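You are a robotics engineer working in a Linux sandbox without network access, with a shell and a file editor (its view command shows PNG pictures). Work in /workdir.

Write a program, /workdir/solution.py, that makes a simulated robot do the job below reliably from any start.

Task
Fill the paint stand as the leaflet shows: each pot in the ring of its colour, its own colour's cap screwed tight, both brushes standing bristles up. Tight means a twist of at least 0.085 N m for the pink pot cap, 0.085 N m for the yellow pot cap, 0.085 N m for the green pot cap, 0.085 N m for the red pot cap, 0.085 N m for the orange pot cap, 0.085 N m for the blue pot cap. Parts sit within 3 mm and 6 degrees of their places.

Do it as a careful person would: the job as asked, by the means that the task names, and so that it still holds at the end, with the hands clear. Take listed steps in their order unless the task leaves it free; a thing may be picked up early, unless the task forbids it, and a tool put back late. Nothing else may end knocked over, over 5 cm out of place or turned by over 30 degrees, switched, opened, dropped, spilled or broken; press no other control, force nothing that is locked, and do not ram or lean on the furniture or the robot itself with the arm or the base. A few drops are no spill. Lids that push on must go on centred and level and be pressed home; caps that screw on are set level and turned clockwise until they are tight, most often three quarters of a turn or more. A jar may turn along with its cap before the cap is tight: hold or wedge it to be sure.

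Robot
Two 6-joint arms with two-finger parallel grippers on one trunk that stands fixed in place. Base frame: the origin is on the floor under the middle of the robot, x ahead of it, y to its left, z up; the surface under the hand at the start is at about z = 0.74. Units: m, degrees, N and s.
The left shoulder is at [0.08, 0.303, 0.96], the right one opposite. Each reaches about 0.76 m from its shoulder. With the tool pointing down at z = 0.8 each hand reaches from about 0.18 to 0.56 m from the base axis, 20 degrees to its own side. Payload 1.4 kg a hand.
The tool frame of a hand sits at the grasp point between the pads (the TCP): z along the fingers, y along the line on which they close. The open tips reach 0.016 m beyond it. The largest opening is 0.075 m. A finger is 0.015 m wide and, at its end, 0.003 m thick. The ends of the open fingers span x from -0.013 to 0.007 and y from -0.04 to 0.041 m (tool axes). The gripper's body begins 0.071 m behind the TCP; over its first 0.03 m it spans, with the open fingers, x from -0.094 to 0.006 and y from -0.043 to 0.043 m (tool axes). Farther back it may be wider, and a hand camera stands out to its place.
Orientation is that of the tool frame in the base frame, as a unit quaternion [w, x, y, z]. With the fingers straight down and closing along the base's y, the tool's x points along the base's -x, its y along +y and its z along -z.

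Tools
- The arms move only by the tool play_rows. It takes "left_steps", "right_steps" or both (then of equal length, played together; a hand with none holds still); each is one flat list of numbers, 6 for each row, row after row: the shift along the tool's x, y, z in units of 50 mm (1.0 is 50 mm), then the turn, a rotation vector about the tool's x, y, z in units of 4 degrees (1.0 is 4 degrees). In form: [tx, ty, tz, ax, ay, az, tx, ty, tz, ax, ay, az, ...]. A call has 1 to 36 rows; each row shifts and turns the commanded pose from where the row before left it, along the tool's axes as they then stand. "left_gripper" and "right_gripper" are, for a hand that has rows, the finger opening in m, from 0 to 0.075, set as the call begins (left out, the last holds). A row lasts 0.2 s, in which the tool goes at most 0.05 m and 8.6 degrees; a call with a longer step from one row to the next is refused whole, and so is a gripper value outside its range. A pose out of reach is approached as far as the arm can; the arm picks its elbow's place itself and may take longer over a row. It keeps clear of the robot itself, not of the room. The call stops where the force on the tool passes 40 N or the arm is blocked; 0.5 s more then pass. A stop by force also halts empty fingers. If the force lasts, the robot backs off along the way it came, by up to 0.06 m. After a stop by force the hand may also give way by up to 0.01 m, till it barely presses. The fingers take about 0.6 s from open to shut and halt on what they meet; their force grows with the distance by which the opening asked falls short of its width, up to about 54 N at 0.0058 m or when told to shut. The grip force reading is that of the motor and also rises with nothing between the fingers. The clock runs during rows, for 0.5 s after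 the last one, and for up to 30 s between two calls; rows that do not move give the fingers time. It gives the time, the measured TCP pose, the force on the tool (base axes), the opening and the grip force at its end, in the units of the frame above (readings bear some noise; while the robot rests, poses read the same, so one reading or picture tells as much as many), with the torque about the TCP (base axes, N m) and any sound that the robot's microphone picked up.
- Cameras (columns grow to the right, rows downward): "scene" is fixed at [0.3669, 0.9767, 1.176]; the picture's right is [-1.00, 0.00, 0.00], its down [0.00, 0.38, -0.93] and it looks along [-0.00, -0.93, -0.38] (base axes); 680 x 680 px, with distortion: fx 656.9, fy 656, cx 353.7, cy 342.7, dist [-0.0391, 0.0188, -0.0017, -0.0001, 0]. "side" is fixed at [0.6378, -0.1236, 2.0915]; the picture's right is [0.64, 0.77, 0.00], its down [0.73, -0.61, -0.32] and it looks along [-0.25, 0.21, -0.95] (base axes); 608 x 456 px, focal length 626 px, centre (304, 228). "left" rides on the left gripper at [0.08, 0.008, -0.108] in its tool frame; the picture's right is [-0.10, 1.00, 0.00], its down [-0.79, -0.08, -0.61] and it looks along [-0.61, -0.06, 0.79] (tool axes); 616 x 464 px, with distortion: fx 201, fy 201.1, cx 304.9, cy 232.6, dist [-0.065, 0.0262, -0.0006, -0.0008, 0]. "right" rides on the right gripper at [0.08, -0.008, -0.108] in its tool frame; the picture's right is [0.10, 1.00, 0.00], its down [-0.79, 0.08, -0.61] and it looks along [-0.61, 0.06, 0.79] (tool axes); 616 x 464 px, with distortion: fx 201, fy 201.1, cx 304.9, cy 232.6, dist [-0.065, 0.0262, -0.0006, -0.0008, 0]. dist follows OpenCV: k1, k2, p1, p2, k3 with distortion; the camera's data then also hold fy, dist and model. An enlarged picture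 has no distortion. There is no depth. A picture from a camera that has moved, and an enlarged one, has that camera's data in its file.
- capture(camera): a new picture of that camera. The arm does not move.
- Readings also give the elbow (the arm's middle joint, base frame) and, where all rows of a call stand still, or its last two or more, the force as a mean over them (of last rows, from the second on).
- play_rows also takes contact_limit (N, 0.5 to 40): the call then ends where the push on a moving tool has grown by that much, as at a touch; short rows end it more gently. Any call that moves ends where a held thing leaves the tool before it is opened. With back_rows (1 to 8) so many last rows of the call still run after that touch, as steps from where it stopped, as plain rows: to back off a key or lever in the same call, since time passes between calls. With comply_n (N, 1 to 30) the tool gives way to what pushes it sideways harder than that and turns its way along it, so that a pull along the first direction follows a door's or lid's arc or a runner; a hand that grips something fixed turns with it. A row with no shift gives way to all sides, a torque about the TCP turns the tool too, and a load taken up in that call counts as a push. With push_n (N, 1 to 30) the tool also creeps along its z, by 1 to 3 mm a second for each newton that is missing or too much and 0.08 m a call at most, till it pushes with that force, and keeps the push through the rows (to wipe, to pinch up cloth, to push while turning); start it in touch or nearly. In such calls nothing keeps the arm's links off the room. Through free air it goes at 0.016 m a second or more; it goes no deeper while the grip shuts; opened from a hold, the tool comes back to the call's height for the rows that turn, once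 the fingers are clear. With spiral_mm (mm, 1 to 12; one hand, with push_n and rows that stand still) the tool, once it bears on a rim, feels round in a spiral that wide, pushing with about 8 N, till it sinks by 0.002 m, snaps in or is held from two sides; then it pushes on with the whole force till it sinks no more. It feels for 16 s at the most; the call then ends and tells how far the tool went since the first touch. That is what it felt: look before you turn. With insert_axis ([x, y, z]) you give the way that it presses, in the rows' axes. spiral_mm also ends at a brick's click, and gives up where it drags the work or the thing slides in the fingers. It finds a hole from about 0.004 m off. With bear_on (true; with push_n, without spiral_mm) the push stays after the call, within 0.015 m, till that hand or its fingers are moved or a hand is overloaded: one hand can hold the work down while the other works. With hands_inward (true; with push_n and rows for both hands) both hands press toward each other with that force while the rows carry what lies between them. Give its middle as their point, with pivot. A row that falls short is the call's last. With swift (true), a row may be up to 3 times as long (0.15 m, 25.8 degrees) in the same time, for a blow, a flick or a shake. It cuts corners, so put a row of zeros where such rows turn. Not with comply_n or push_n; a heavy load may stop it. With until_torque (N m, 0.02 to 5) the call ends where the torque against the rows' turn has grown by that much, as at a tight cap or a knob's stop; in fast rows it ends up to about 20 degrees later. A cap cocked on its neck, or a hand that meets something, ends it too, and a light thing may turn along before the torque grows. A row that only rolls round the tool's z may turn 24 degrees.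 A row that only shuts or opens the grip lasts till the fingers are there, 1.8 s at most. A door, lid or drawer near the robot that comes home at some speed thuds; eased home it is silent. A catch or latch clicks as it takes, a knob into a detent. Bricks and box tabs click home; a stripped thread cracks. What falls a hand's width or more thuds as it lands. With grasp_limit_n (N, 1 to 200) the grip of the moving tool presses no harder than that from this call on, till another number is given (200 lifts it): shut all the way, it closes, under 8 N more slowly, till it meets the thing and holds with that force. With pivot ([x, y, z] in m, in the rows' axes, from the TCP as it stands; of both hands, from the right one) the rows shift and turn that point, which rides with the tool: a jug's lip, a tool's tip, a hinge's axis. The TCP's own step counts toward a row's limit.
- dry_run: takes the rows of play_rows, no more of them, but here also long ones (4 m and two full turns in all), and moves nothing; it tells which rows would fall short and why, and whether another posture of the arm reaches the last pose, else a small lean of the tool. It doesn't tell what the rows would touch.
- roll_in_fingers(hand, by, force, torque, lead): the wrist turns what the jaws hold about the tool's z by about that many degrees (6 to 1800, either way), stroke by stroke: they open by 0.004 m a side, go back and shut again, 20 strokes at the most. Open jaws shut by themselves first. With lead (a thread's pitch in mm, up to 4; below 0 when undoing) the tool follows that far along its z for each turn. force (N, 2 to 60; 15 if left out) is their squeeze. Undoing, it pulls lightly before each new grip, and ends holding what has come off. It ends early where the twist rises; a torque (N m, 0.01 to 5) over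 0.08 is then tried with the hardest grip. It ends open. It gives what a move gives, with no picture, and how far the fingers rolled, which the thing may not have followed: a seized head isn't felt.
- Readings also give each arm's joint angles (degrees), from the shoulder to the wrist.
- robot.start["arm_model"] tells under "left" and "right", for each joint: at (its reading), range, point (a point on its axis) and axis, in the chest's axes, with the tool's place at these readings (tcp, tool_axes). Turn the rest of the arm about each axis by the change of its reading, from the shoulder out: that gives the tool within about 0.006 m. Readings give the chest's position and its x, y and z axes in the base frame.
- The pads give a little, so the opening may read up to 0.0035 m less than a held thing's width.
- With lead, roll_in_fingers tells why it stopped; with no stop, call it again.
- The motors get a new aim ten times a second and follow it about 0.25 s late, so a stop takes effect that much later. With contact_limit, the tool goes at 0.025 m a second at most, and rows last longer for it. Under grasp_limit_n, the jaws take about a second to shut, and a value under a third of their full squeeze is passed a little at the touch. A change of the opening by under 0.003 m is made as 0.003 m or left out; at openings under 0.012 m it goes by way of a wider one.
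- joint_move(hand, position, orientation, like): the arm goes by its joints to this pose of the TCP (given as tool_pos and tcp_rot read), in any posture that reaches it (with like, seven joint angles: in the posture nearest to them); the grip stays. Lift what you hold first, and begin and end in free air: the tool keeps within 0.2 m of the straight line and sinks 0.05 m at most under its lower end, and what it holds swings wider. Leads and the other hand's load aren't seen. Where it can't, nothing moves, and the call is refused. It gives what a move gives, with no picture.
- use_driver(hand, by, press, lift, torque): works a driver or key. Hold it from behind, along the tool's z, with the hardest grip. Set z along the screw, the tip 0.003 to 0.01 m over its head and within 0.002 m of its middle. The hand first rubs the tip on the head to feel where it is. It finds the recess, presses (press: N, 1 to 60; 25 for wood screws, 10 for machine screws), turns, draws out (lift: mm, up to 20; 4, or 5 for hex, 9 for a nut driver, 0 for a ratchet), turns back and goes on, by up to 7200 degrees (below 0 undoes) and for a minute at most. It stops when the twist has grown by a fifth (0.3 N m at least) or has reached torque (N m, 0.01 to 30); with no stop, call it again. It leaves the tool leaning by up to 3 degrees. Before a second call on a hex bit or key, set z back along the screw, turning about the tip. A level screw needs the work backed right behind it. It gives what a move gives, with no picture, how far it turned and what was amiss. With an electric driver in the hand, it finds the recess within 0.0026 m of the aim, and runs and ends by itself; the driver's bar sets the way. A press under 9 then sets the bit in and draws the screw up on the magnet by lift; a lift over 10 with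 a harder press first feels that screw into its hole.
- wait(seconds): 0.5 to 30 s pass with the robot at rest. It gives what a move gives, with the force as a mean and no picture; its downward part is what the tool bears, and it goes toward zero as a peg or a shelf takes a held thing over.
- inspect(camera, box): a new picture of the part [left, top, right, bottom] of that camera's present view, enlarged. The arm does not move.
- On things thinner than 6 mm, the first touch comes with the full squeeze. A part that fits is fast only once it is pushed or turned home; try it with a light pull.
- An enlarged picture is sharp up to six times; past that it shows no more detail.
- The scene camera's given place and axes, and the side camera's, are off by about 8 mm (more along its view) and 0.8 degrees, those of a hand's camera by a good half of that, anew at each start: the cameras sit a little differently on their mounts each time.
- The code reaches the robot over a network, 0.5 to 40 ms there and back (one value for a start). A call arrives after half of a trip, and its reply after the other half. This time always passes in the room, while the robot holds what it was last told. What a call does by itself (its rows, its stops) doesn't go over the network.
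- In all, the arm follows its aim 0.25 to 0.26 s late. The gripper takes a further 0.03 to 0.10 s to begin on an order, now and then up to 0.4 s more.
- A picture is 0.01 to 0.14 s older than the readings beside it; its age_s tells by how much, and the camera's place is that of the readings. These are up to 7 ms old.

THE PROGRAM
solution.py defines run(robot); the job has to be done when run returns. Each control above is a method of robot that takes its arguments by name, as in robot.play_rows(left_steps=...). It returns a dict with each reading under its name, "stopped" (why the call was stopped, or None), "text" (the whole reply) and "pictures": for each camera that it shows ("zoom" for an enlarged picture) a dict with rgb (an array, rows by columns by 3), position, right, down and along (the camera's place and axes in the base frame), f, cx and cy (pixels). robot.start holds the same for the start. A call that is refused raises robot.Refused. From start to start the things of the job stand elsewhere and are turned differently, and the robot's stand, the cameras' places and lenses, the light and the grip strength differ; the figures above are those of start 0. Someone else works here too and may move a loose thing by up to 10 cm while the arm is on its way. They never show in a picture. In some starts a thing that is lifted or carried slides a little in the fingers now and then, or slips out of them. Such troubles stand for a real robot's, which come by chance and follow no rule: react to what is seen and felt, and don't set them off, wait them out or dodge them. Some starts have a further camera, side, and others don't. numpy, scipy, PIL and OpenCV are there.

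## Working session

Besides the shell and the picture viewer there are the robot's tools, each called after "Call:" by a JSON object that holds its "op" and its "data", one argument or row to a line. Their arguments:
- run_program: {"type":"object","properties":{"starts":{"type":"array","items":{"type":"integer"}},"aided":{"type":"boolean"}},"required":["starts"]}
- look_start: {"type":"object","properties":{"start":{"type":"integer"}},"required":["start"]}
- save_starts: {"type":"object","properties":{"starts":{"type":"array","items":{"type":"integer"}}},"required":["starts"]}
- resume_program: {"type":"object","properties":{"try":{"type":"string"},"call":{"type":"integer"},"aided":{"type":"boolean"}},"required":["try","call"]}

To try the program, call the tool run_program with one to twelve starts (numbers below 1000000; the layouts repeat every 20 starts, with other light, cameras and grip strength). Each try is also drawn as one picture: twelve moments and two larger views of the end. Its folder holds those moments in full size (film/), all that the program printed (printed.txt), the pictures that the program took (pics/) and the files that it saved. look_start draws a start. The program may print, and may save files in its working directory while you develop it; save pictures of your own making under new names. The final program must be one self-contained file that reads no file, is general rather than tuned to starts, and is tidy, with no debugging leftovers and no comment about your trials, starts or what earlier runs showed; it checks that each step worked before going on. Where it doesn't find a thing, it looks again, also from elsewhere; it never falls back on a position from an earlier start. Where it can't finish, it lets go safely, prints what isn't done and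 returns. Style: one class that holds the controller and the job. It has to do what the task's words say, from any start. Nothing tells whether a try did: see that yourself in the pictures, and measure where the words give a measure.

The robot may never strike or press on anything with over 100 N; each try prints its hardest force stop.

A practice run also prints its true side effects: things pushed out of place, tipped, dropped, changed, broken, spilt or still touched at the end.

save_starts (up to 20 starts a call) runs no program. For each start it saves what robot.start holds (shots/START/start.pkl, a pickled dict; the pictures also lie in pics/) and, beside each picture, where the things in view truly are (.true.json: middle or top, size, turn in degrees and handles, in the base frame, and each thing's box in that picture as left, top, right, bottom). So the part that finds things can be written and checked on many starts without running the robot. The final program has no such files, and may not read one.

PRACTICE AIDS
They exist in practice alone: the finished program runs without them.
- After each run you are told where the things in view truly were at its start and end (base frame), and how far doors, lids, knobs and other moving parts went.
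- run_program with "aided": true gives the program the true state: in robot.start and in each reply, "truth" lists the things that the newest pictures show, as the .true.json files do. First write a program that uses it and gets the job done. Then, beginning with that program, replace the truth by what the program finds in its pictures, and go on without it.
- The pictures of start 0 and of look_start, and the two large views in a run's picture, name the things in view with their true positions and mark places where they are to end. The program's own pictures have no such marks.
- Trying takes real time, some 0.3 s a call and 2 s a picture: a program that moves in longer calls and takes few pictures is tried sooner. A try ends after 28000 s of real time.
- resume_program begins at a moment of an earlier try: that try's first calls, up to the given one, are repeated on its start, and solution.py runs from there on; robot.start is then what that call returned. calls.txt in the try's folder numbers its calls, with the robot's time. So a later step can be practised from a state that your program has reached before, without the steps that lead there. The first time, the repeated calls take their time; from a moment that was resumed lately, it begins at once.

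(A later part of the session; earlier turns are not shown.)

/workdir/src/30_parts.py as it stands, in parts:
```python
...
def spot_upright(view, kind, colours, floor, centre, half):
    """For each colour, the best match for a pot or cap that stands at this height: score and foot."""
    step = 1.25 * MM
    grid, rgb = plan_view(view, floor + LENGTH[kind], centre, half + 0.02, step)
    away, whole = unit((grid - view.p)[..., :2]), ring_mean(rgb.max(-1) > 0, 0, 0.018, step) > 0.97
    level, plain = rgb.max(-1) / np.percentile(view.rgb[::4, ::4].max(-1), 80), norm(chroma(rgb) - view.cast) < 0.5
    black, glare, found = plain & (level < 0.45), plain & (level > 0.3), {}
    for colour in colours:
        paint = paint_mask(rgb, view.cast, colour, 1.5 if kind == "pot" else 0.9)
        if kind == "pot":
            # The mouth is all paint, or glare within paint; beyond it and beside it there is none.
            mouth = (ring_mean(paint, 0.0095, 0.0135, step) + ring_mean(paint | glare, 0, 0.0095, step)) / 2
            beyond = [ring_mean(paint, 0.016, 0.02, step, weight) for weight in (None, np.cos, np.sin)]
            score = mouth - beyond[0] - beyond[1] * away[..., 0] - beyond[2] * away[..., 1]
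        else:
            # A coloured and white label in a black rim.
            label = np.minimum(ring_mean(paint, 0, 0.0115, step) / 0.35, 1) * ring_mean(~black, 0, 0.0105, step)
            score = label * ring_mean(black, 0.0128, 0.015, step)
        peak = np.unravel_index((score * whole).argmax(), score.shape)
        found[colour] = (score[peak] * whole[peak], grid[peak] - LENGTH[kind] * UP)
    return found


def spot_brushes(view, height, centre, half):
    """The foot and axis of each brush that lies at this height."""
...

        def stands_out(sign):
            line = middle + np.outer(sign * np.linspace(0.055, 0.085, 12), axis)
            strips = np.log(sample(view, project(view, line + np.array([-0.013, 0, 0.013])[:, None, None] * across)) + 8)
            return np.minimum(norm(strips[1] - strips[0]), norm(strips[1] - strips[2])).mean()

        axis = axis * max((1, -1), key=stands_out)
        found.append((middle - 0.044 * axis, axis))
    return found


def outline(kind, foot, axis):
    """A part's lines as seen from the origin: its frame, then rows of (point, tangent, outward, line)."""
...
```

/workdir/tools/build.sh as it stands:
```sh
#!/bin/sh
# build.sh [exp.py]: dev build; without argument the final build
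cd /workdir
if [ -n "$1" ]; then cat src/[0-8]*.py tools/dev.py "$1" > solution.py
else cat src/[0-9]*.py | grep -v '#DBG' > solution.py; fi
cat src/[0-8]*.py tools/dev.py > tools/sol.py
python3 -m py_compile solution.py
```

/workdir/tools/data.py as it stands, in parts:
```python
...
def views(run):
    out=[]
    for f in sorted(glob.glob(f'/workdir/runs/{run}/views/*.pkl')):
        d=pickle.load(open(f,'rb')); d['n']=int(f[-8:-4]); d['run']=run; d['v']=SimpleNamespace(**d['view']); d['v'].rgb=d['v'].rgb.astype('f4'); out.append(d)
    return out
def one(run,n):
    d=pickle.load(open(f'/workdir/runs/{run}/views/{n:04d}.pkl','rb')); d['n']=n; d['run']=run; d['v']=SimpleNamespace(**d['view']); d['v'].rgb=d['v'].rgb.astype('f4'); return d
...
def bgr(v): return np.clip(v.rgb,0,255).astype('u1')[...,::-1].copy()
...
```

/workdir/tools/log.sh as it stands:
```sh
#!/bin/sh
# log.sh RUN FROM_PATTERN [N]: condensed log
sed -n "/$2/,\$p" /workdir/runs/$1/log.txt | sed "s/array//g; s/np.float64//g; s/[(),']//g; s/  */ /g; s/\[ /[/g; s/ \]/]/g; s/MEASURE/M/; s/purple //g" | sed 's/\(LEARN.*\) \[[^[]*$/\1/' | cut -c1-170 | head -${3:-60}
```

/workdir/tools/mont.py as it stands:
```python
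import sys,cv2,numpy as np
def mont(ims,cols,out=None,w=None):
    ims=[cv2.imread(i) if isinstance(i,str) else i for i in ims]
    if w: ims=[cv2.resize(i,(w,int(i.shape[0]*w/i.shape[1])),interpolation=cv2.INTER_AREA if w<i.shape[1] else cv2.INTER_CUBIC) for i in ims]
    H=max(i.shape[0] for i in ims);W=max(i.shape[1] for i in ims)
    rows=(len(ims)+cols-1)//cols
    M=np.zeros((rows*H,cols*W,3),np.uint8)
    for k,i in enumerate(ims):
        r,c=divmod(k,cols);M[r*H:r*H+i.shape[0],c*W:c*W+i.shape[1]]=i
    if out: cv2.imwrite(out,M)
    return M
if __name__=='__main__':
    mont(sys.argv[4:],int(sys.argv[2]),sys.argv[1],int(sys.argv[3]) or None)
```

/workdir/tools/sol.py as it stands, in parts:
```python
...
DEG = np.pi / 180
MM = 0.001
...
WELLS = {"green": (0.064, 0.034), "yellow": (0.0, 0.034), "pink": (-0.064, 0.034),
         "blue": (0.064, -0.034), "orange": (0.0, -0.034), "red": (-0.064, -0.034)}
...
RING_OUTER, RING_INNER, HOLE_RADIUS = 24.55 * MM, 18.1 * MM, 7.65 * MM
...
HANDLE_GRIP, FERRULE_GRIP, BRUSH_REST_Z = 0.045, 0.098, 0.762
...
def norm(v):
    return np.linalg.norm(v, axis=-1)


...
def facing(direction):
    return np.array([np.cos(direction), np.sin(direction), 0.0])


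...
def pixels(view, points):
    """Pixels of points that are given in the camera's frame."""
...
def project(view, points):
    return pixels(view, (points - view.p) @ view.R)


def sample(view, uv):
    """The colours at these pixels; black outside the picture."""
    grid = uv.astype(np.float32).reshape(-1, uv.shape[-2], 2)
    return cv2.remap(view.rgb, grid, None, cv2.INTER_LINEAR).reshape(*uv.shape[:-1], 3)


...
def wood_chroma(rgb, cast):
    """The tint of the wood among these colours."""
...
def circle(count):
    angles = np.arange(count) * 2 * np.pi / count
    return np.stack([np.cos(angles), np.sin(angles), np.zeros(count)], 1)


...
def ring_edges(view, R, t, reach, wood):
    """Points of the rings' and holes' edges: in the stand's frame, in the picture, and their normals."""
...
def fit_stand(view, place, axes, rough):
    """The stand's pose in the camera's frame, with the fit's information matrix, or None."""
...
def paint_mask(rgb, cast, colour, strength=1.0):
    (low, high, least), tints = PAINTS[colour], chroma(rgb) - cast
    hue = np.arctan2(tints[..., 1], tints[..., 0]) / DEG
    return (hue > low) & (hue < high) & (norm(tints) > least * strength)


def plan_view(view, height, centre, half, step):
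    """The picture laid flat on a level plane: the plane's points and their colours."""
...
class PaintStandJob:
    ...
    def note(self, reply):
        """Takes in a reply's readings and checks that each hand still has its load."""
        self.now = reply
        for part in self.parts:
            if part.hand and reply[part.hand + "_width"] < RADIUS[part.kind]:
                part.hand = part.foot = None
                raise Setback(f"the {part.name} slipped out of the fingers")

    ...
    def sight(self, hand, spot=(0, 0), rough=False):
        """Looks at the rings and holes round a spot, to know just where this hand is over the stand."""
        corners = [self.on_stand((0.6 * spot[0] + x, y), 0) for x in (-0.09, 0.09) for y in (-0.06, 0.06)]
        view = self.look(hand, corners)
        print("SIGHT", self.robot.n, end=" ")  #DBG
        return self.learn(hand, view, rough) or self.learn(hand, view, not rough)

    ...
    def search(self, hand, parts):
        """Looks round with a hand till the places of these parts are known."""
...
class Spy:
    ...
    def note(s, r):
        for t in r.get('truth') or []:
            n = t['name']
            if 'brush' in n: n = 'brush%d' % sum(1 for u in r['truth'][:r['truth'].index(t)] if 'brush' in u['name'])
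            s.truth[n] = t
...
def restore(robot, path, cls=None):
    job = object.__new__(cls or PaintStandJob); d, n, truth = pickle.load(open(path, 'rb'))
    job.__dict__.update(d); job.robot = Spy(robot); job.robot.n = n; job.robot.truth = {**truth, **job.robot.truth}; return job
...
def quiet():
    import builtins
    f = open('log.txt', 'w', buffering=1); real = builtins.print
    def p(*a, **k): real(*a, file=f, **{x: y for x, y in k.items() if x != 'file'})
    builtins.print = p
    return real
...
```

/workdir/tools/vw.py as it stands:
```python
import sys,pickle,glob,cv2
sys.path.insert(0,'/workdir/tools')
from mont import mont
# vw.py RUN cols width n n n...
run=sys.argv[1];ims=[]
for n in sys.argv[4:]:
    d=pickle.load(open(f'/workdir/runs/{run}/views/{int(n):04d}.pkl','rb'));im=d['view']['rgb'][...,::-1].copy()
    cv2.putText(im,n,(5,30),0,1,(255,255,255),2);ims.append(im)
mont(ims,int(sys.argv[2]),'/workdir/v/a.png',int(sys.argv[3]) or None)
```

View /workdir/v/a.png

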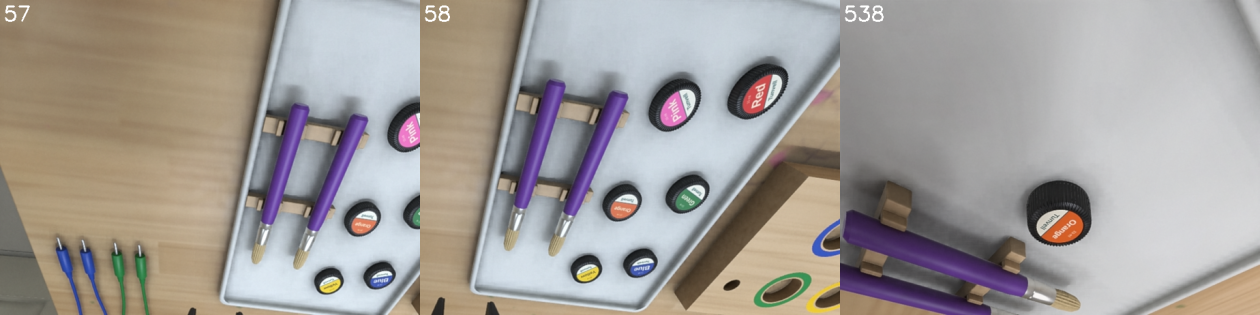

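```bash
cd /workdir && cat > tools/t20.py <<'E'
from data import *
import sol
# statistics of the brush's end test over all recorded notice views
rows=[]
for run in sorted(glob.glob('/workdir/runs/0[34]*')):
    run=run.split('/')[-1]
    for d in views(run):
        if d.get('by')!='notice' or 'brush0' not in d['truth'] or not hasattr(d['v'],'cast') or d['v'].cast is None: continue
        v=d['v']
        for nm in ('brush0','brush1'):
            if nm not in d['truth']: continue
            b=d['truth'][nm]
            if abs(b['centre'][2]-.762)>.004: continue
            ax=facing((b['yaw']+90)*DEG); foot=np.array(b['centre'])-ax*.068
            step=1.25*MM; grid,rgb=plan_view(v,BRUSH_REST_Z,foot+.044*ax,.1,step)
            mask=cv2.morphologyEx(paint_mask(rgb,v.cast,'purple').astype('u1'),cv2.MORPH_OPEN,np.ones((3,3)))
            n,lab=cv2.connectedComponents(mask)
            for l in range(1,n):
                pts=grid[lab==l]
                if not 700<len(pts)*1.25**2<2500: continue
                mid=pts.mean(0)
                if norm(mid-foot-.044*ax)>.022: continue
                a,ac=np.linalg.svd(pts-mid,full_matrices=False)[2][:2]; al=(pts-mid)@a
                if not .07<np.ptp(al)<.11 or np.ptp((pts-mid)@ac)>.03: continue
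                a=a*np.sign(a@ax); r=[]
                for sign in (1,-1):
                    line=mid+np.outer(sign*np.linspace(.055,.085,12),a)
                    c=sample(v,project(v,line+np.array([-.013,0,.013])[:,None,None]*ac)); s=np.log(c+8)
                    ok=(c.max(-1)>0).all(0)
                    r+=[np.minimum(norm(s[1]-s[0]),norm(s[1]-s[2]))[ok].mean() if ok.any() else np.nan, ok.mean()]
                print(run,d['n'],nm,np.round(r,2),round(np.ptp(al),3))
E
cd tools && python3 t20.py 2>&1 | tail -90
```

```text
031_start0 58 brush1 [0.23 1.   0.05 1.  ] 0.089
031_start0 312 brush1 [0.05 1.   0.16 1.  ] 0.094
032_start10 63 brush0 [0.34 1.   0.06 0.75] 0.09
032_start10 63 brush1 [0.2 1.  nan 0. ] 0.082
032_start16 80 brush0 [0.39 1.   0.03 0.33] 0.091
032_start16 80 brush1 [0.42 1.   0.04 0.33] 0.091
032_start16 82 brush0 [0.4  1.   0.03 0.58] 0.091
032_start16 82 brush1 [0.42 1.   0.06 0.58] 0.091
032_start21 130 brush0 [0.42 1.   0.12 1.  ] 0.089
032_start21 130 brush1 [0.41 1.   0.11 1.  ] 0.09
032_start21 131 brush0 [0.45 1.   0.11 1.  ] 0.089
032_start21 132 brush0 [0.33 1.   0.11 1.  ] 0.089
032_start21 132 brush1 [0.3 1.  0.1 1. ] 0.09
032_start21 136 brush0 [0.43 1.   0.07 0.17] 0.091
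033_start0 53 brush0 [0.38 1.   0.02 1.  ] 0.089
033_start0 53 brush1 [0.5  1.   0.03 1.  ] 0.089
033_start0 54 brush0 [0.44 1.   0.02 1.  ] 0.089
033_start0 54 brush1 [0.49 1.   0.03 1.  ] 0.089
034_start0 53 brush0 [0.37 1.   0.02 1.  ] 0.089
034_start0 53 brush1 [0.33 1.   0.03 1.  ] 0.09
034_start0 54 brush0 [0.36 1.   0.02 1.  ] 0.089
034_start0 54 brush1 [0.31 1.   0.02 1.  ] 0.09
034_start0 425 brush0 [0.76 0.42 0.02 0.17] 0.091
034_start0 538 brush0 [0.37 1.   0.01 0.92] 0.091
034_start0 538 brush1 [0.35 1.   0.04 0.75] 0.09
035_start0 538 brush0 [0.45 1.   0.01 1.  ] 0.09
035_start0 538 brush1 [0.34 1.   0.05 0.83] 0.091
035_start0 565 brush0 [0.36 1.   0.03 0.83] 0.091
036_start1 60 brush0 [0.42 1.   0.03 1.  ] 0.089
036_start1 60 brush1 [0.4  1.   0.06 1.  ] 0.089
036_start1 61 brush0 [0.44 1.   0.02 1.  ] 0.089
036_start1 62 brush0 [0.29 1.   0.03 1.  ] 0.089
036_start1 62 brush1 [0.3  1.   0.05 1.  ] 0.089
036_start1 66 brush0 [0.36 1.    nan 0.  ] 0.093
036_start1 512 brush0 [0.52 0.67  nan 0.  ] 0.093
036_start1 512 brush1 [nan  0. nan  0.] 0.076
036_start1 626 brush0 [1.42 1.   0.06 0.42] 0.089
036_start1 626 brush1 [0.51 1.   0.09 0.33] 0.089
036_start1 662 brush0 [0.59 1.   0.13 0.83] 0.089
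036_start11 74 brush0 [0.38 1.   0.04 1.  ] 0.091
036_start11 74 brush1 [0.36 1.   0.05 1.  ] 0.091
036_start11 488 brush0 [0.3 1.  nan 0. ] 0.095
036_start11 602 brush0 [0.18 1.   0.04 0.92] 0.091
036_start11 602 brush1 [0.47 1.   0.09 0.75] 0.092
041_start10 68 brush1 [0.53 1.    nan 0.  ] 0.092
041_start10 661 brush0 [0.32 0.83  nan 0.  ] 0.094
041_start10 821 brush0 [0.18 1.   0.03 0.83] 0.091
041_start10 821 brush1 [0.53 1.   0.08 0.67] 0.092
041_start10 867 brush0 [0.52 1.   0.08 0.75] 0.091
041_start17 57 brush0 [0.29 1.   0.02 1.  ] 0.09
041_start17 57 brush1 [0.26 1.   0.02 1.  ] 0.09
041_start17 58 brush0 [0.29 1.   0.02 1.  ] 0.09
041_start17 58 brush1 [0.25 1.   0.03 0.92] 0.09
041_start17 538 brush0 [0.46 1.    nan 0.  ] 0.096
041_start17 538 brush1 [nan  0. nan  0.] 0.089
041_start5 58 brush0 [0.3  1.   0.03 1.  ] 0.091
041_start5 58 brush1 [0.38 1.   0.03 0.33] 0.091
041_start5 279 brush0 [0.23 1.   0.03 1.  ] 0.091
041_start5 279 brush1 [0.31 1.   0.02 0.17] 0.091
041_start5 281 brush0 [0.26 1.   0.03 1.  ] 0.091
041_start5 281 brush1 [0.37 1.   0.03 1.  ] 0.091
041_start5 299 brush0 [0.22 1.   0.02 1.  ] 0.094
041_start5 299 brush1 [0.05 0.33 0.07 1.  ] 0.095
041_start5 300 brush0 [0.24 1.   0.02 1.  ] 0.094
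041_start5 300 brush1 [0.25 1.   0.07 1.  ] 0.095
041_start5 345 brush0 [0.26 1.   0.03 1.  ] 0.092
041_start5 345 brush1 [0.36 1.   0.04 0.25] 0.091
041_start5 347 brush0 [0.27 1.   0.03 1.  ] 0.093
041_start5 347 brush1 [0.36 1.   0.03 1.  ] 0.091
041_start5 365 brush0 [0.19 1.   0.02 1.  ] 0.095
041_start5 365 brush1 [0.01 0.33 0.06 1.  ] 0.095
041_start5 366 brush0 [0.24 1.   0.02 1.  ] 0.095
041_start5 366 brush1 [0.28 1.   0.06 1.  ] 0.095
041_start5 411 brush0 [0.3  1.   0.04 1.  ] 0.091
041_start5 411 brush1 [0.36 1.   0.03 0.42] 0.091
041_start5 413 brush0 [0.26 1.   0.04 1.  ] 0.091
041_start5 413 brush1 [0.32 1.   0.03 1.  ] 0.091
041_start5 431 brush0 [0.25 1.   0.02 1.  ] 0.094
041_start5 431 brush1 [0.11 0.42 0.06 1.  ] 0.095
041_start5 432 brush0 [0.27 1.   0.02 1.  ] 0.094
041_start5 432 brush1 [0.32 1.   0.06 1.  ] 0.095
041_start8 48 brush0 [0.35 1.   0.04 1.  ] 0.09
041_start8 48 brush1 [0.5  1.   0.04 1.  ] 0.09
041_start8 49 brush0 [0.36 1.   0.03 1.  ] 0.09
041_start8 49 brush1 [0.46 1.   0.07 1.  ] 0.09
041_start8 334 brush0 [ nan 0.   0.06 1.  ] 0.092
041_start8 484 brush0 [0.41 1.    nan 0.  ] 0.092
041_start8 632 brush0 [0.34 1.   0.02 0.67] 0.091
041_start8 632 brush1 [0.46 1.   0.08 0.58] 0.091
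041_start8 654 brush1 [0.31 1.   0.05 0.75] 0.092
```

```bash
cd /workdir && python3 - <<'E'
import re
p='src/30_parts.py'; s=open(p).read()
old=s[s.index("        def stands_out(sign):"):s.index("    return found\n\n\ndef outline")]
new='''        def stands_out(sign):
            """How clearly a ferrule and bristles show beyond this end of the handle."""
            line = middle + np.outer(sign * np.linspace(0.055, 0.085, 12), axis)
            strips = sample(view, project(view, line + np.array([-0.013, 0, 0.013])[:, None, None] * across))
            contrast = norm(np.diff(np.log(strips + 8), axis=0)).min(0)
            return np.mean(contrast * (strips.max(-1) > 0).all(0))

        butt, tip = sorted((1, -1), key=stands_out)
        if stands_out(tip) > max(0.17, 1.5 * stands_out(butt)):
            found.append((middle - 0.044 * tip * axis, tip * axis))
'''
s=s.replace(old,new); open(p,'w').write(s)
E
python3 tools/vw.py 031_start0 1 400 312; tools/log.sh 041_start10 "===== green cap" 75
```

```text
===== green cap
ROUTE green cap 4.6 right 0.009 40 -12 []
NOTICE 272 right [green cap pink cap blue cap orange cap]
M 273 green cap [10 10 6] [2.2 0.5 -0.5] 0.4
M 275 green cap [10 10 6] [2.4 -0.1 0.4] 0.3
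AT 276 [1.6 -0.7 -0.6]
CLASP 277 green cap 0.0312
M 279 green cap 3 3 3 [1.3 -0.2 0.1] 0.5
SIGHT 281 LEARN right 0 [0. -0.18 -0.01] [-1.8 -0.1 -1.3] 7.1
M 282 green pot 1.5 1.5 0.2 [0.3 0.1 0.] 0.2
M 283 green cap 3 3 3 [0.4 0.4 -0.1] 0.2
SIGHT 285 LEARN right 0 [0.07 -0.06 0.08] [-1.4 -0.1 -1.6] 7.4
SIGHT 287 LEARN right 0 [-0.03 -0. 0.15] [-1.2 0. -0.7] 3.3
M 288 green cap 3 3 0.05 [-0.1 -0.1 0.] 0.2
TOUCH 288 [-0.7 -0.8 0.] true [-1.7 -1.4 1.] 6 40
READ [-1. 0.7 -2.4]
SIGHT 291 LEARN right 0 [-0.18 -0.06 -0.19] [-2. 1.9 0.5] 11.9
HOOK 291 [-0.5 -0.3 -0.7] true [-2.2 -0.1 0.] 1
SIGHT 295 LEARN right 0 [0.11 0.19 0.06] [2.4 -1.2 0.3] 9.1
M 296 green pot 1.5 1.5 0.2 [-0.3 -0.1 0.] 0.2
M 297 green cap 3 3 3 [-0.2 -0.1 0.1] 0.9
SIGHT 299 LEARN right 0 [0.07 0.27 0.17] [2.3 -1.2 0.2] 9.2
SIGHT 301 LEARN right 0 [0. 0.13 0.11] [1. 0.4 0.1] 2.3
M 302 green cap 3 3 0.05 [0. -0. 0.] 0.2
TOUCH 302 [-2.1 -0.9 0.] true [-1.7 -1.4 1.] 5 40
READ [-1.9 2.1 -2.3]
SIGHT 305 LEARN right 0 [-0.17 -0.02 -0.1] [-1.4 1.7 0.6] 7.0
HOOK 305 [-1.2 -0.3 -0.8] true [-2.2 -0.1 0.] 0
SIGHT 309 LEARN right 0 [0.06 0.07 0.06] [1.9 -1.3 0.4] 6.9
M 310 green pot 1.5 1.5 0.2 [0.9 0.7 0.1] 0.2
M 311 green cap 3 3 3 [-0.1 -0. 0.1] 0.3
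SIGHT 313 LEARN right 0 [-0.07 0.11 0.03] [0.8 0.4 0.4] 1.4
SIGHT 315 LEARN right 0 [0.03 0.07 0.07] [0.5 0.2 -0.2] 1.0
M 316 green cap 3 3 0.05 [-2.6 -2.3 -0.] 0.3
TOUCH 316 [-5.2 -0.8 -0.] true [-2.2 -0.1 0.] 6 41
READ [-3.1 2.5 -6.7]
SIGHT 319 LEARN right 0 [-0.16 -0.15 -0.09] [-1.6 1.1 0.4] 5.9
HOOK 319 [-2.6 0.4 -5.6] true [0. 0. -6.] 1
SIGHT 326 LEARN right 0 [0.03 0.09 -0.05] [2.1 -1.3 -0.1] 7.9
M 327 green cap 1.2 1.2 5 [-0.3 -0.6 -0.5] 0.2
EXAMINE 327 green cap [0.5 0.1 2.5] 0.2
ON 327 right 40 85 rel 60 pot -148 [0.628 -0.032 0.797] 0 0
SIGHT 330 LEARN right 0 [0.14 -0.08 0.04] [6.2 -1.7 -3.9] 107.4
STROKE 333 0.0304 [-8.5 -3.5 25.3] [-0.12 0.03 0.04] rel -28 pot -152 [0.626 -0.032 0.796] 0 0
Setback: the fingers did not shut on the cap
SIGHT 342 LEARN right 0 [0.17 -0.14 0.04] [-1.6 -0.4 0.3] 5.8
M 343 green cap 1.2 1.2 5 [-0.7 -0.1 -0.4] 0.1
EXAMINE 343 green cap [-0.2 0.3 2.] 0.1
ON 343 right 40 80 rel -21 pot -157 [0.627 -0.032 0.796] 0 0
SIGHT 346 LEARN right 0 [0.19 -0.04 0.05] [1. 0. -0.4] 3.7
STROKE 349 0.0312 [-6.1 -3.6 25.4] [-0.47 0.24 0.06] rel -99 pot -160 [0.627 -0.033 0.796] 0 0
STROKE 355 0.0312 [-5.4 -3.8 22.9] [-0.37 0.24 0.08] rel -177 pot -162 [0.626 -0.033 0.795] 0 0
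STROKE 361 0.0312 [-1.3 -0.1 24.7] [-0.3 0.08 0.16] rel 107 pot -166 [0.626 -0.033 0.794] 0 0
STROKE 367 0.0308 [-6.0 -3.4 24.3] [-0.32 -0.08 0.23] rel 102 pot 117 [0.626 -0.033 0.794] 0 0
STROKE 373 0.0304 [-5.4 -3.0 24.0] [-0.41 0.16 0.17] rel 103 pot 38 [0.626 -0.033 0.794] 0 0
STROKE 379 0.0308 [1.2 1.3 24.7] [-0.53 0.29 0.14] rel 102 pot -43 [0.627 -0.033 0.794] 0 0
STROKE 385 0.0308 [-6.1 -3.8 23.7] [-0.27 0.13 0.19] rel 102 pot -122 [0.626 -0.033 0.794] 0 0
STROKE 391 0.0308 [-6.4 -3.2 23.8] [-0.28 0.1 0.17] rel 102 pot 159 [0.626 -0.033 0.794] 0 0
SIGHT 397 LEARN right 0 [0.22 0.22 0.02] [1.9 -1.8 1.2] 18.6
M 398 green cap 1.2 1.2 5 [-0.6 -0.4 0.] 0.4
EXAMINE 398 green cap [-0.9 0.1 0.] 0.4
TRUE green cap [-1.4 0.7 0.] 0 seen [-0.9 0.1 0.]
CHECKPOINT 7 398
===== yellow cap
ROUTE yellow cap 2.5 right 0.008 25 -18 []
NOTICE 401 right [yellow cap blue cap]
M 402 yellow cap [10 10 6] [2.1 -1. -1.5] 0.5
M 404 yellow cap [10 10 6] [-0. 0.3 -0.8] 0.3
AT 405 [-1. 0.4 -2.]
CLASP 406 yellow cap 0.0312
M 408 yellow cap 3 3 3 [0.9 -0.3 -0.7] 0.8
SIGHT 410 LEARN right 0 [0.08 -0.3 -0.08] [-2.9 -0.8 0.] 15.6
M 411 yellow pot 1.5 1.5 0.2 [0.4 0. 0.] 0.1
M 412 yellow cap 3 3 3 [-0.1 -0.1 0.1] 0.1
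SIGHT 414 LEARN right 0 [0.04 -0.26 -0.04] [-3.2 -0.3 -0.9] 16.0
```

View /workdir/v/a.png

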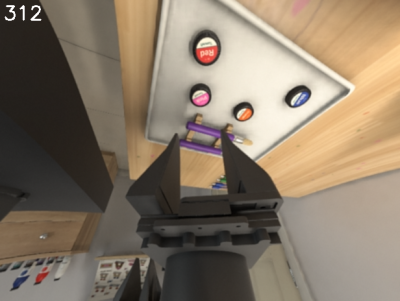

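```bash
cd /workdir && python3 tools/vw.py 041_start10 3 420 326 330 346; grep -n "" runs/041_start10/calls.txt | sed -n '326,342p' | cut -c1-220
```

```text
326:326 376.8 s inspect
327:327 376.9 s inspect
328:328 376.9 s capture
329:329 380.9 s play_rows
330:330 380.9 s inspect
331:331 382.7 s play_rows
332:332 384.6 s play_rows
333:333 391.2 s play_rows
334:334 393.5 s play_rows
335:335 395.0 s play_rows
336:336 395.0 s capture
337:337 400.4 s play_rows
338:338 402.3 s play_rows
339:339 403.6 s play_rows
340:340 407.2 s play_rows
341:341 408.3 s play_rows
342:342 408.3 s inspect
```

View /workdir/v/a.png

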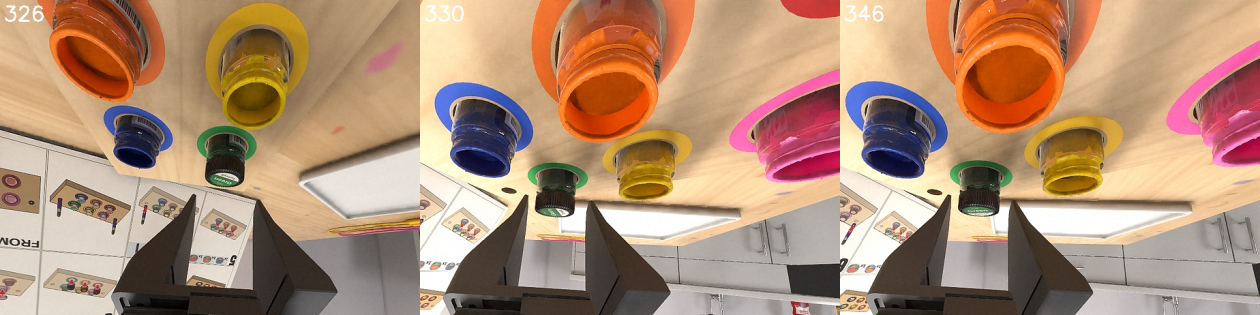

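```bash
cd /workdir && cat > /tmp/chi.py <<'E'
import re,glob,numpy as np
for f in sorted(glob.glob('/workdir/runs/04*/log.txt'))+sorted(glob.glob('/workdir/runs/03[4-9]*/log.txt')):
    c=[];un=0;big=[]
    for l in open(f):
        un+=l.count('unseen')
        m=re.search(r'SIGHT (\d+).*LEARN (\w+) (\d) \[(.*?)\] \[(.*?)\] ([\d.]+)',l)
        if m:
            x=float(m.group(6)); c.append(x)
            if x>25: big.append((m.group(1),m.group(3),' '.join(m.group(5).split()),x))
    if c: print(f.split('/')[-2],len(c),un,np.round(np.percentile(c,[50,90]),1),big[:6])
E
python3 /tmp/chi.py
cat > tools/t21.py <<'E'
from data import *
import sol
d=one('041_start10',330); v=d['v']; ims=[]
for n in (330,346):
  d=one('041_start10',n); v=d['v']
  for rough in (0,1):
    f=fit_stand(v,*d['stand'],rough); R0,t0=v.R.T@d['stand'][1],v.R.T@(d['stand'][0]-v.p)
    if f is None: print(n,rough,None); continue
    R,t,I=f; e=ring_edges(v,R,t,MM,wood_chroma(v.rgb,v.cast)); print(n,rough,np.round((t-t0)/MM,1),len(e),np.round(np.sqrt(np.diag(np.linalg.inv(I)))/([DEG]*3+[MM]*3),2))
    if not rough:
      im=bgr(v)
      for u in e[:,3:5]: cv2.circle(im,tuple(int(x) for x in u),2,(0,0,0),-1)
      for w in WELLS.values():
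        for u in pixels(v,(np.r_[w,0]+RING_OUTER*circle(48))@R.T+t): cv2.circle(im,tuple(int(x) for x in u),1,(255,255,255),-1)
      ims.append(im)
mont(ims,2,'/workdir/v/a.png',600)
E
cd tools && python3 t21.py
```

```text
041_start10 123 0 [ 4.9 14.4] [('330', '0', '6.2 -1.7 -3.9', 107.4), ('605', '0', '6.3 -1.1 -1.4', 91.1)]
041_start17 76 0 [2.8 5.8] []
041_start5 46 0 [2.6 9.6] []
041_start8 77 0 [2.5 9.3] []
036_start1 85 0 [ 5.4 16.1] [('42', '1', '1.1 -2. 3.1', 30.3), ('467', '0', '-3.5 -2.5 -1.6', 30.9), ('525', '0', '-3. -0.6 -1.2', 26.2)]
036_start11 78 0 [3.6 7.9] []
036_start5 11 0 [ 6.8 10.9] []
330 0 [-4.5  1.   4.8] 332 [0.08 0.05 0.06 0.04 0.05 0.06]
330 1 None
346 0 [-2.1 -0.6 -0.1] 308 [0.08 0.06 0.07 0.05 0.05 0.06]
346 1 None
```

View /workdir/v/a.png

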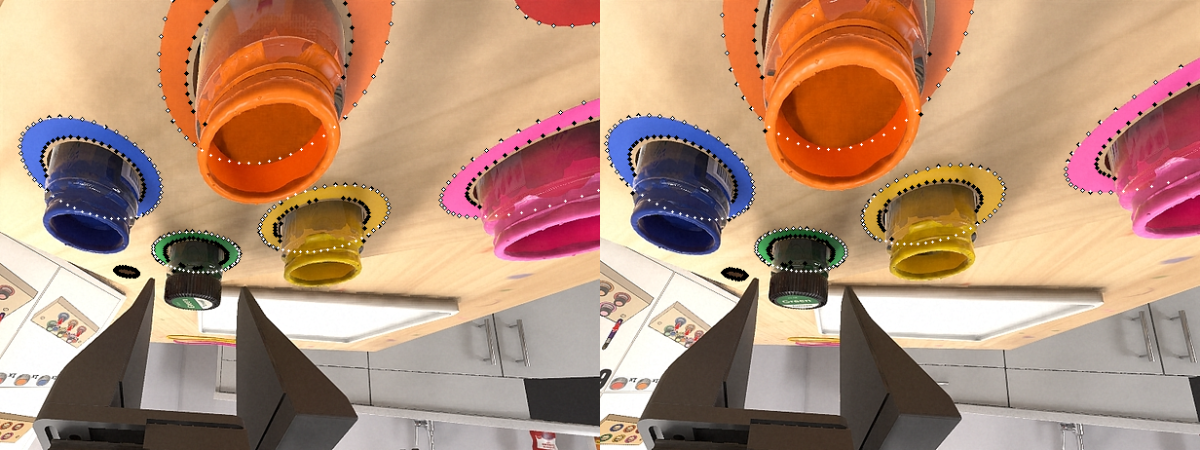

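```bash
cd /workdir && cat > exp/e11.py <<'E'
def run(robot):
    say = quiet(); j = restore(robot, '/workdir/runs/041_start10/ck_7.pkl'); j.now = robot.start; h = 'right'
    st, db = j.state.copy(), j.doubt.copy()
    for k in range(4):
        j.state, j.doubt, j.backlash[h] = st.copy(), db.copy(), np.zeros(18)
        say(j.now['time'], j.now[h + '_tool_pos'], j.now[h + '_joint angles'], j.now[h + '_contact_force'])
        j.sight(h); j.note(j.robot.wait(seconds=.5))
    say(open('log.txt').read())
E
tools/build.sh exp/e11.py
```

```text
(no output)
```

Call:
{"op": "resume_program", "data": {
  "try": "041_start10",
  "call": 329,
  "aided": true
}}

```text
start 10: the program ran to its end; ended at 385 s after 8 calls; force stops 0; side effects: none; picture: runs/042_start10/film.png
truly, at the start (base frame, m): paint stand middle [0.579, -0.087, 0.757], turned 20.0 degrees; pink paint pot middle [0.639, 0.259, 0.763], turned -52.0 degrees; yellow paint pot middle [0.482, 0.292, 0.763], turned -152.0 degrees; green paint pot middle [0.519, 0.223, 0.763], turned -94.0 degrees; red paint pot middle [0.62, 0.171, 0.763], turned -27.0 degrees; orange paint pot middle [0.463, 0.204, 0.763], turned -127.0 degrees; blue paint pot middle [0.56, 0.275, 0.763], turned -102.0 degrees; chubby brush middle [0.513, -0.407, 0.762], turned -90.0 degrees; chubby brush middle [0.512, -0.453, 0.762], turned -90.0 degrees; pink pot cap middle [0.449, -0.357, 0.751], turned -130.0 degrees; yellow pot cap middle [0.601, -0.359, 0.751], turned -50.0 degrees; green pot cap middle [0.509, -0.304, 0.751], turned -110.0 degrees; red pot cap middle [0.433, -0.303, 0.751], turned -150.0 degrees; orange pot cap middle [0.525, -0.358, 0.751], turned -90.0 degrees; blue pot cap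 middle [0.585, -0.304, 0.751], turned -70.0 degrees; cap tray middle [0.517, -0.372, 0.75], turned -90.0 degrees
truly, at the end (base frame, m): paint stand middle [0.579, -0.087, 0.757], turned 20.0 degrees; pink paint pot middle [0.506, -0.076, 0.779], turned -71.0 degrees; yellow paint pot middle [0.567, -0.055, 0.779], turned 173.0 degrees; green paint pot middle [0.628, -0.032, 0.779], turned -148.0 degrees; red paint pot middle [0.531, -0.14, 0.779], turned -58.0 degrees; orange paint pot middle [0.59, -0.119, 0.779], turned -161.0 degrees; blue paint pot middle [0.65, -0.097, 0.779], turned -148.0 degrees; chubby brush middle [0.513, -0.407, 0.762], turned -90.0 degrees; chubby brush middle [0.512, -0.453, 0.762], turned -90.0 degrees; pink pot cap middle [0.449, -0.357, 0.751], turned -130.0 degrees; yellow pot cap middle [0.601, -0.359, 0.751], turned -50.0 degrees; green pot cap middle [0.628, -0.032, 0.797], turned -89.0 degrees; red pot cap middle [0.433, -0.303, 0.751], turned -150.0 degrees; orange pot cap middle [0.525, -0.358, 0.751], turned -90.0 degrees; blue pot cap middle [0.585, -0.304, 0.751], turned -70.0 degrees; paint set leaflet middle [0.867, -0.077, 0.873], turned -87.0 degrees
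380.9 [0.628, -0.0337, 0.8248] [19.9, 69.5, 0.0, 38.3, 38.0, 59.5, -45.6] [-12.6, -4.1, 0.2]
382.0 [0.6281, -0.0337, 0.8248] [19.9, 69.5, 0.0, 38.2, 38.0, 59.5, -45.6] [-13.0, -3.9, -0.4]
383.1 [0.6281, -0.0337, 0.8249] [19.9, 69.5, 0.0, 38.2, 38.0, 59.5, -45.6] [-11.8, -3.4, 0.1]
384.3 [0.6282, -0.0338, 0.8249] [19.9, 69.5, 0.0, 38.2, 38.0, 59.5, -45.6] [-12.4, -4.0, -0.1]
SIGHT 399 LEARN right 0 [ 0.1  -0.04  0.03] [ 2.6 -0.1 -1.4] 27.6 [ 0.5702 -0.0915 19.6754]
SIGHT 401 LEARN right 0 [ 0.1  -0.05  0.02] [ 2.6 -0.1 -1.5] 29.3 [ 0.5703 -0.0914 19.6819]
SIGHT 403 LEARN right 0 [ 0.1  -0.07  0.  ] [ 2.6 -0.2 -1.5] 28.5 [ 0.5703 -0.0914 19.6846]
SIGHT 405 LEARN right 0 [ 0.08 -0.05  0.02] [ 2.6 -0.2 -1.4] 28.4 [ 0.5702 -0.0914 19.6797]
```

```bash
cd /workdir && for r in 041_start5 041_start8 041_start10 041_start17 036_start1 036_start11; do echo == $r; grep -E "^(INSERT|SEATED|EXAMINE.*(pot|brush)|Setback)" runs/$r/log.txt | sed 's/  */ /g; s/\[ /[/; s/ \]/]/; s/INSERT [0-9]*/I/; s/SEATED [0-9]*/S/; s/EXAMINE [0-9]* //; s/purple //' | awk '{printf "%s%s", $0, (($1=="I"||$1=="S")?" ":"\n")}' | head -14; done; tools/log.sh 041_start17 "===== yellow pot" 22
```

```text
== 041_start5
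I [-1.4 -0.5 1.8] S [-1.3 -0.4 0.6] green pot [0.5 -0.5 0.4] 0.4
I [-0.7 0.8 2.2] S [-0.5 0.5 0.5] yellow pot [0.1 0.6 0.4] 0.6
I [1.1 0.3 11.1] I [2.5 0.5 9.9] I [1.4 0.4 3.1] S [1.1 0.4 0.1] pink pot [0.4 0.2 0.2] 0.4
I [0.1 -2. 9.6] I [0.1 -0.8 8.2] I [0.7 -2.7 8.4] I [1.3 -1.8 8.2] I [-0.4 -0.5 8.2] I [1. -0.6 8.1] Setback: the blue pot does not go in
I [-0.4 -0.9 7.] I [-0.2 -0.9 5.8] S [0.3 -0.4 5.9] Setback: the blue pot is not seen in its place
Setback: the blue pot is not seen in its place
Setback: the blue pot is not seen in its place
Setback: the blue pot is not found
Setback: the blue pot is not found
Setback: the blue pot is not found
== 041_start8
I [-0.9 0.6 0.9] S [-0.4 1. 0.9] green pot [0.3 -0.3 1.2] 0.4
I [-0.9 1.1 0.7] S [-1.3 0.9 0.4] yellow pot [0.8 0.1 1.3] 0.8
I [-0.6 0.4 1.8] S [-0.2 0.7 0.8] pink pot [0.9 0.1 1.3] 0.7
I [-1.6 0.9 0.3] S [-1.4 1.1 0.3] blue pot [0.3 -0.6 0.4] 0.6
I [-0. -0.2 1.7] S [0.4 -0.4 1.8] orange pot [-0.1 -0.1 1.3] 0.3
I [-0.6 1.6 1.] S [-0.7 0.9 0.3] red pot [0.6 0.1 0.7] 0.9
I [-0.4 0.2 13.9] S [-0.4 1. 3.1] brush [0.2 -0.4 1.6] 1.2
I [3.2 2.7 19.5] S [0.4 0.5 2.2] brush [-0.2 -0.5 1.4] 1.3
== 041_start10
I [0.8 -0.3 3.1] S [1. 0. 0.4] green pot [-0.1 0.2 0.2] 0.2
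I [-1.5 -0.2 0.4] S [-0.8 -0.1 0.3] yellow pot [-0.1 0. -0.4] 0.5
I [1.7 -1.5 9.6] I [1.3 -1.7 9.1] I [1.8 -1.8 9.5] I [1.5 -1.5 9.2] I [0.6 -1.3 8.9] I [1.3 -1.4 9.1] Setback: the pink pot does not go in
I [4.4 -2.5 10.3] I [1.3 -2.8 11.2] I [2.5 -1.7 11.9] I [3.2 -2.5 5.1] S [2.8 -2.1 3.3] pink pot [0.3 0.1 0.4] 0.3
I [2. -0.3 4.6] S [0.9 0.1 0.3] blue pot [-0.5 -0.1 0.5] 0.3
I [0.3 0.2 3.1] S [0.2 0.5 0.5] orange pot [0.1 -0.2 0.2] 0.2
I [-1. 1.4 0.8] S [-0.8 1.1 -0.1] red pot [0.4 0.3 0.4] 0.1
Setback: the fingers did not shut on the cap
I [4.5 0.4 27.6] I [3.3 -1.2 24.] I [-0.6 1.9 15.3] S [-0.9 1. 0.7] brush [0.6 -0.6 1.6] 1.9
I [2.1 -2.7 18.2] S [1.5 -2.2 5.9] brush [0.2 -0.9 0.1] 2.1
== 041_start17
I [-0.4 -0.5 2.7] S [-0.6 -0.7 0.7] green pot [-0.2 -0.3 0.1] 0.3
Setback: the left hand met something on its way
Setback: the yellow pot slipped out of the fingers
I [-1.3 -0.9 1.4] S [-0.9 -0.5 0.5] yellow pot [-0.5 -0.4 0.2] 0.2
I [-0.4 0.3 1.2] S [-0.2 0.1 0.5] pink pot [-0.4 -0.2 0.1] 0.4
I [-0.7 -1. 2.3] S [-1.1 -0.9 0.8] blue pot [-0.3 -0.5 0.8] 0.9
I [-0.5 0. 1.8] S [-0.5 0.1 0.9] orange pot [-0.4 -0.4 0.5] 0.6
I [-0.9 -0.8 1.8] S [-0.7 0.1 1.1] red pot [-0.2 -0.3 0.2] 0.7
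Setback: no hand can bring the brush to its place
Setback: no hand can bring the brush to its place
Setback: no hand can bring the brush to its place
Setback: no hand can bring the brush to its place
Setback: no hand can bring the brush to its place
== 036_start1
I [-0.3 -0.7 9.] I [-0.5 -0.7 2.8] S [-0.5 -0.6 2.9] I [-0.6 -1.3 0.8] S [-0.8 -1.2 0.8] I [-0.2 -0.5 0.4] S [-0.4 -0.1 -0.2] I [-1.6 -0.5 9.3] I [-0.4 0. 1.1] S [-0.5 0.2 1.2] I [-1.9 -1.4 -0.2] S [-1.2 -0.3 0.1] I [-1.2 -0.3 0.1] S [-0.1 -0.7 -0.5] Setback: the fingers did not shut on the pink cap
I [-1.9 0.5 14.4] S [1. -1.6 2.9] I [-0.3 -1.1 16.8] S [-0.1 -1.2 4.6] == 036_start11
I [-0.5 -0.1 1.2] S [-1.1 -0.4 1.2] I [-1. -0.8 0.7] S [-0.5 0.1 0.7] I [3.3 -2.2 11.7] I [2.3 -2.1 11.6] I [2. -1.2 10.8] I [-0.3 -0.8 2.1] S [0.1 -0.2 -0.1] I [-0.9 -0.1 1.5] S [-1.3 -0.1 0.5] I [-1.4 1.1 11.6] I [-1.1 0.3 1.6] S [-1.4 -0.5 1.8] I [0.7 -1.5 9.7] I [0. -0.4 0.9] S [-0.4 -0.6 -0.5] I [0.4 -0.8 13.9] S [3.9 -6.6 6.] Setback: the brush does not stand in its place
Setback: the brush is not seen well
Setback: no hand can bring the brush to its place
Setback: no hand can bring the brush to its place
Setback: no hand can bring the brush to its place
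Setback: no hand can bring the brush to its place
Setback: no hand can bring the brush to its place
===== yellow pot
ROUTE yellow pot 1.7 left 0.023 25 24 []
NOTICE 84 left [yellow pot]
M 85 yellow pot [10 10 6] [1.7 1.3 1.2] 0.7
M 87 yellow pot [10 10 6] [2.3 1. -1.6] 0.9
AT 88 [1.6 -0.6 -0.2]
CLASP 89 yellow pot 0.0306
M 91 yellow pot 3 3 3 [-0.2 0.1 2.1] 1.2
STOP 92 play_rows stopped in row 7 left hand: the held thing left the tool; the commanded pose is now the measured one
Setback: the left hand met something on its way
Setback: the yellow pot slipped out of the fingers
NOTICE 95 left [orange pot]
NOTICE 96 left [orange pot]
NOTICE 97 left []
NOTICE 99 left [yellow pot orange pot red pot]
ROUTE yellow pot 3.3 left 0.023 25 3 []
NOTICE 102 left [yellow pot blue pot orange pot]
M 103 yellow pot [10 10 6] [3. 0. -0.7] 0.2
M 105 yellow pot [10 10 6] [-0.2 0.6 0.7] 0.6
AT 106 [0.7 -0.5 -0.6]
CLASP 107 yellow pot 0.031
M 109 yellow pot 3 3 3 [1.5 0.1 1.] 0.7
```

```bash
cd /workdir && grep -n "=====" runs/036_start11/log.txt | tail -2; tools/log.sh 036_start11 "CHECKPOINT 12" 60; cat runs/036_start11/printed.txt | tail -5 | cut -c1-600
```

```text
313:===== red cap
340:===== purple brush
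CHECKPOINT 12 598
===== brush
ROUTE brush 11.7 right 0.045 85 6 [0.098 0.7853981633974483]
NOTICE 602 right [brush brush]
M 603 brush 10 10 6 [-1.9 -0.4 0.7] 1.0
M 605 brush 10 10 6 [1.1 0.9 -2.3] 0.5
AT 606 [0.9 -0.4 -2.6]
CLASP 607 brush 0.0133
M 609 brush 3 3 3 [-1.7 -0.2 -1.9] 2.2
MEET 0.03766564026738944 [0.355 0.0006 1.0067] [-0.477 0.3036 0.8248] [1.5934 -1.5494]
M 611 brush 3 3 3 [-0.9 0. 1.9] 1.9
M 614 brush 10 10 6 [1.4 0.4 0.1] 1.1
M 616 brush 10 10 6 [-0.4 0.9 0.7] 0.5
AT 617 [2.3 -1.9 2.3]
CLASP 618 brush 0.0119
M 622 brush 3 3 3 [0.1 0.4 0.4] 0.3
SIGHT 624 LEARN left 0 [0.05 -0.09 0.25] [0.3 0.2 -0.3] 3.4
M 625 brush 3 3 3 [1.2 -1.4 -2.1] 4.1
SIGHT 627 LEARN left 0 [0.1 -0.35 0.24] [-1.5 -0.2 0.4] 9.4
M 628 brush 3 3 3 [-0.1 0.1 -0.3] 1.0
INSERT 629 [0.4 -0.8 13.9]
SEATED 630 [3.9 -6.6 6.]
SIGHT 633 LEARN left 0 [0.1 0.02 0.2] [0.6 -0.7 -0.] 2.0
M 634 brush 2 2 1 None
M 634 brush 2 2 1 None
Setback: the brush does not stand in its place
ROUTE brush 5.0 left 0.098 45 -43 []
NOTICE 637 left [brush]
M 638 brush 10 10 6 None
M 638 brush 10 10 6 None
Setback: the brush is not seen well
Setback: no hand can bring the brush to its place
Setback: no hand can bring the brush to its place
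Setback: no hand can bring the brush to its place
Setback: no hand can bring the brush to its place
Setback: no hand can bring the brush to its place
DONE 12 [(634, 'the purple brush does not stand in its place'), (638, 'the purple brush is not seen well'), (638, 'no hand can bring the purple brush to its place'), (638, 'no hand can bring the purple brush to its place'), (638, 'no hand can bring the purple brush to its place'), (638, 'no hand can bring the purple brush to its place'), (638, 'no hand can bring the purple brush to its place')]
```

```bash
cd /workdir && python3 tools/vw.py 036_start11 3 400 622 625 628 633 634 637; grep -n "INSERT\|SEATED\|brush" runs/036_start11/log.txt | tail -3; ls runs/036_start11
```

```text
372:Setback: no hand can bring the purple brush to its place
373:Setback: no hand can bring the purple brush to its place
374:Setback: no hand can bring the purple brush to its place
calls.txt
ck_0.pkl
ck_1.pkl
ck_10.pkl
ck_11.pkl
ck_12.pkl
ck_2.pkl
ck_3.pkl
ck_4.pkl
ck_5.pkl
ck_6.pkl
ck_7.pkl
ck_8.pkl
ck_9.pkl
film
film.png
log.txt
pics
printed.txt
solution.py
views
```

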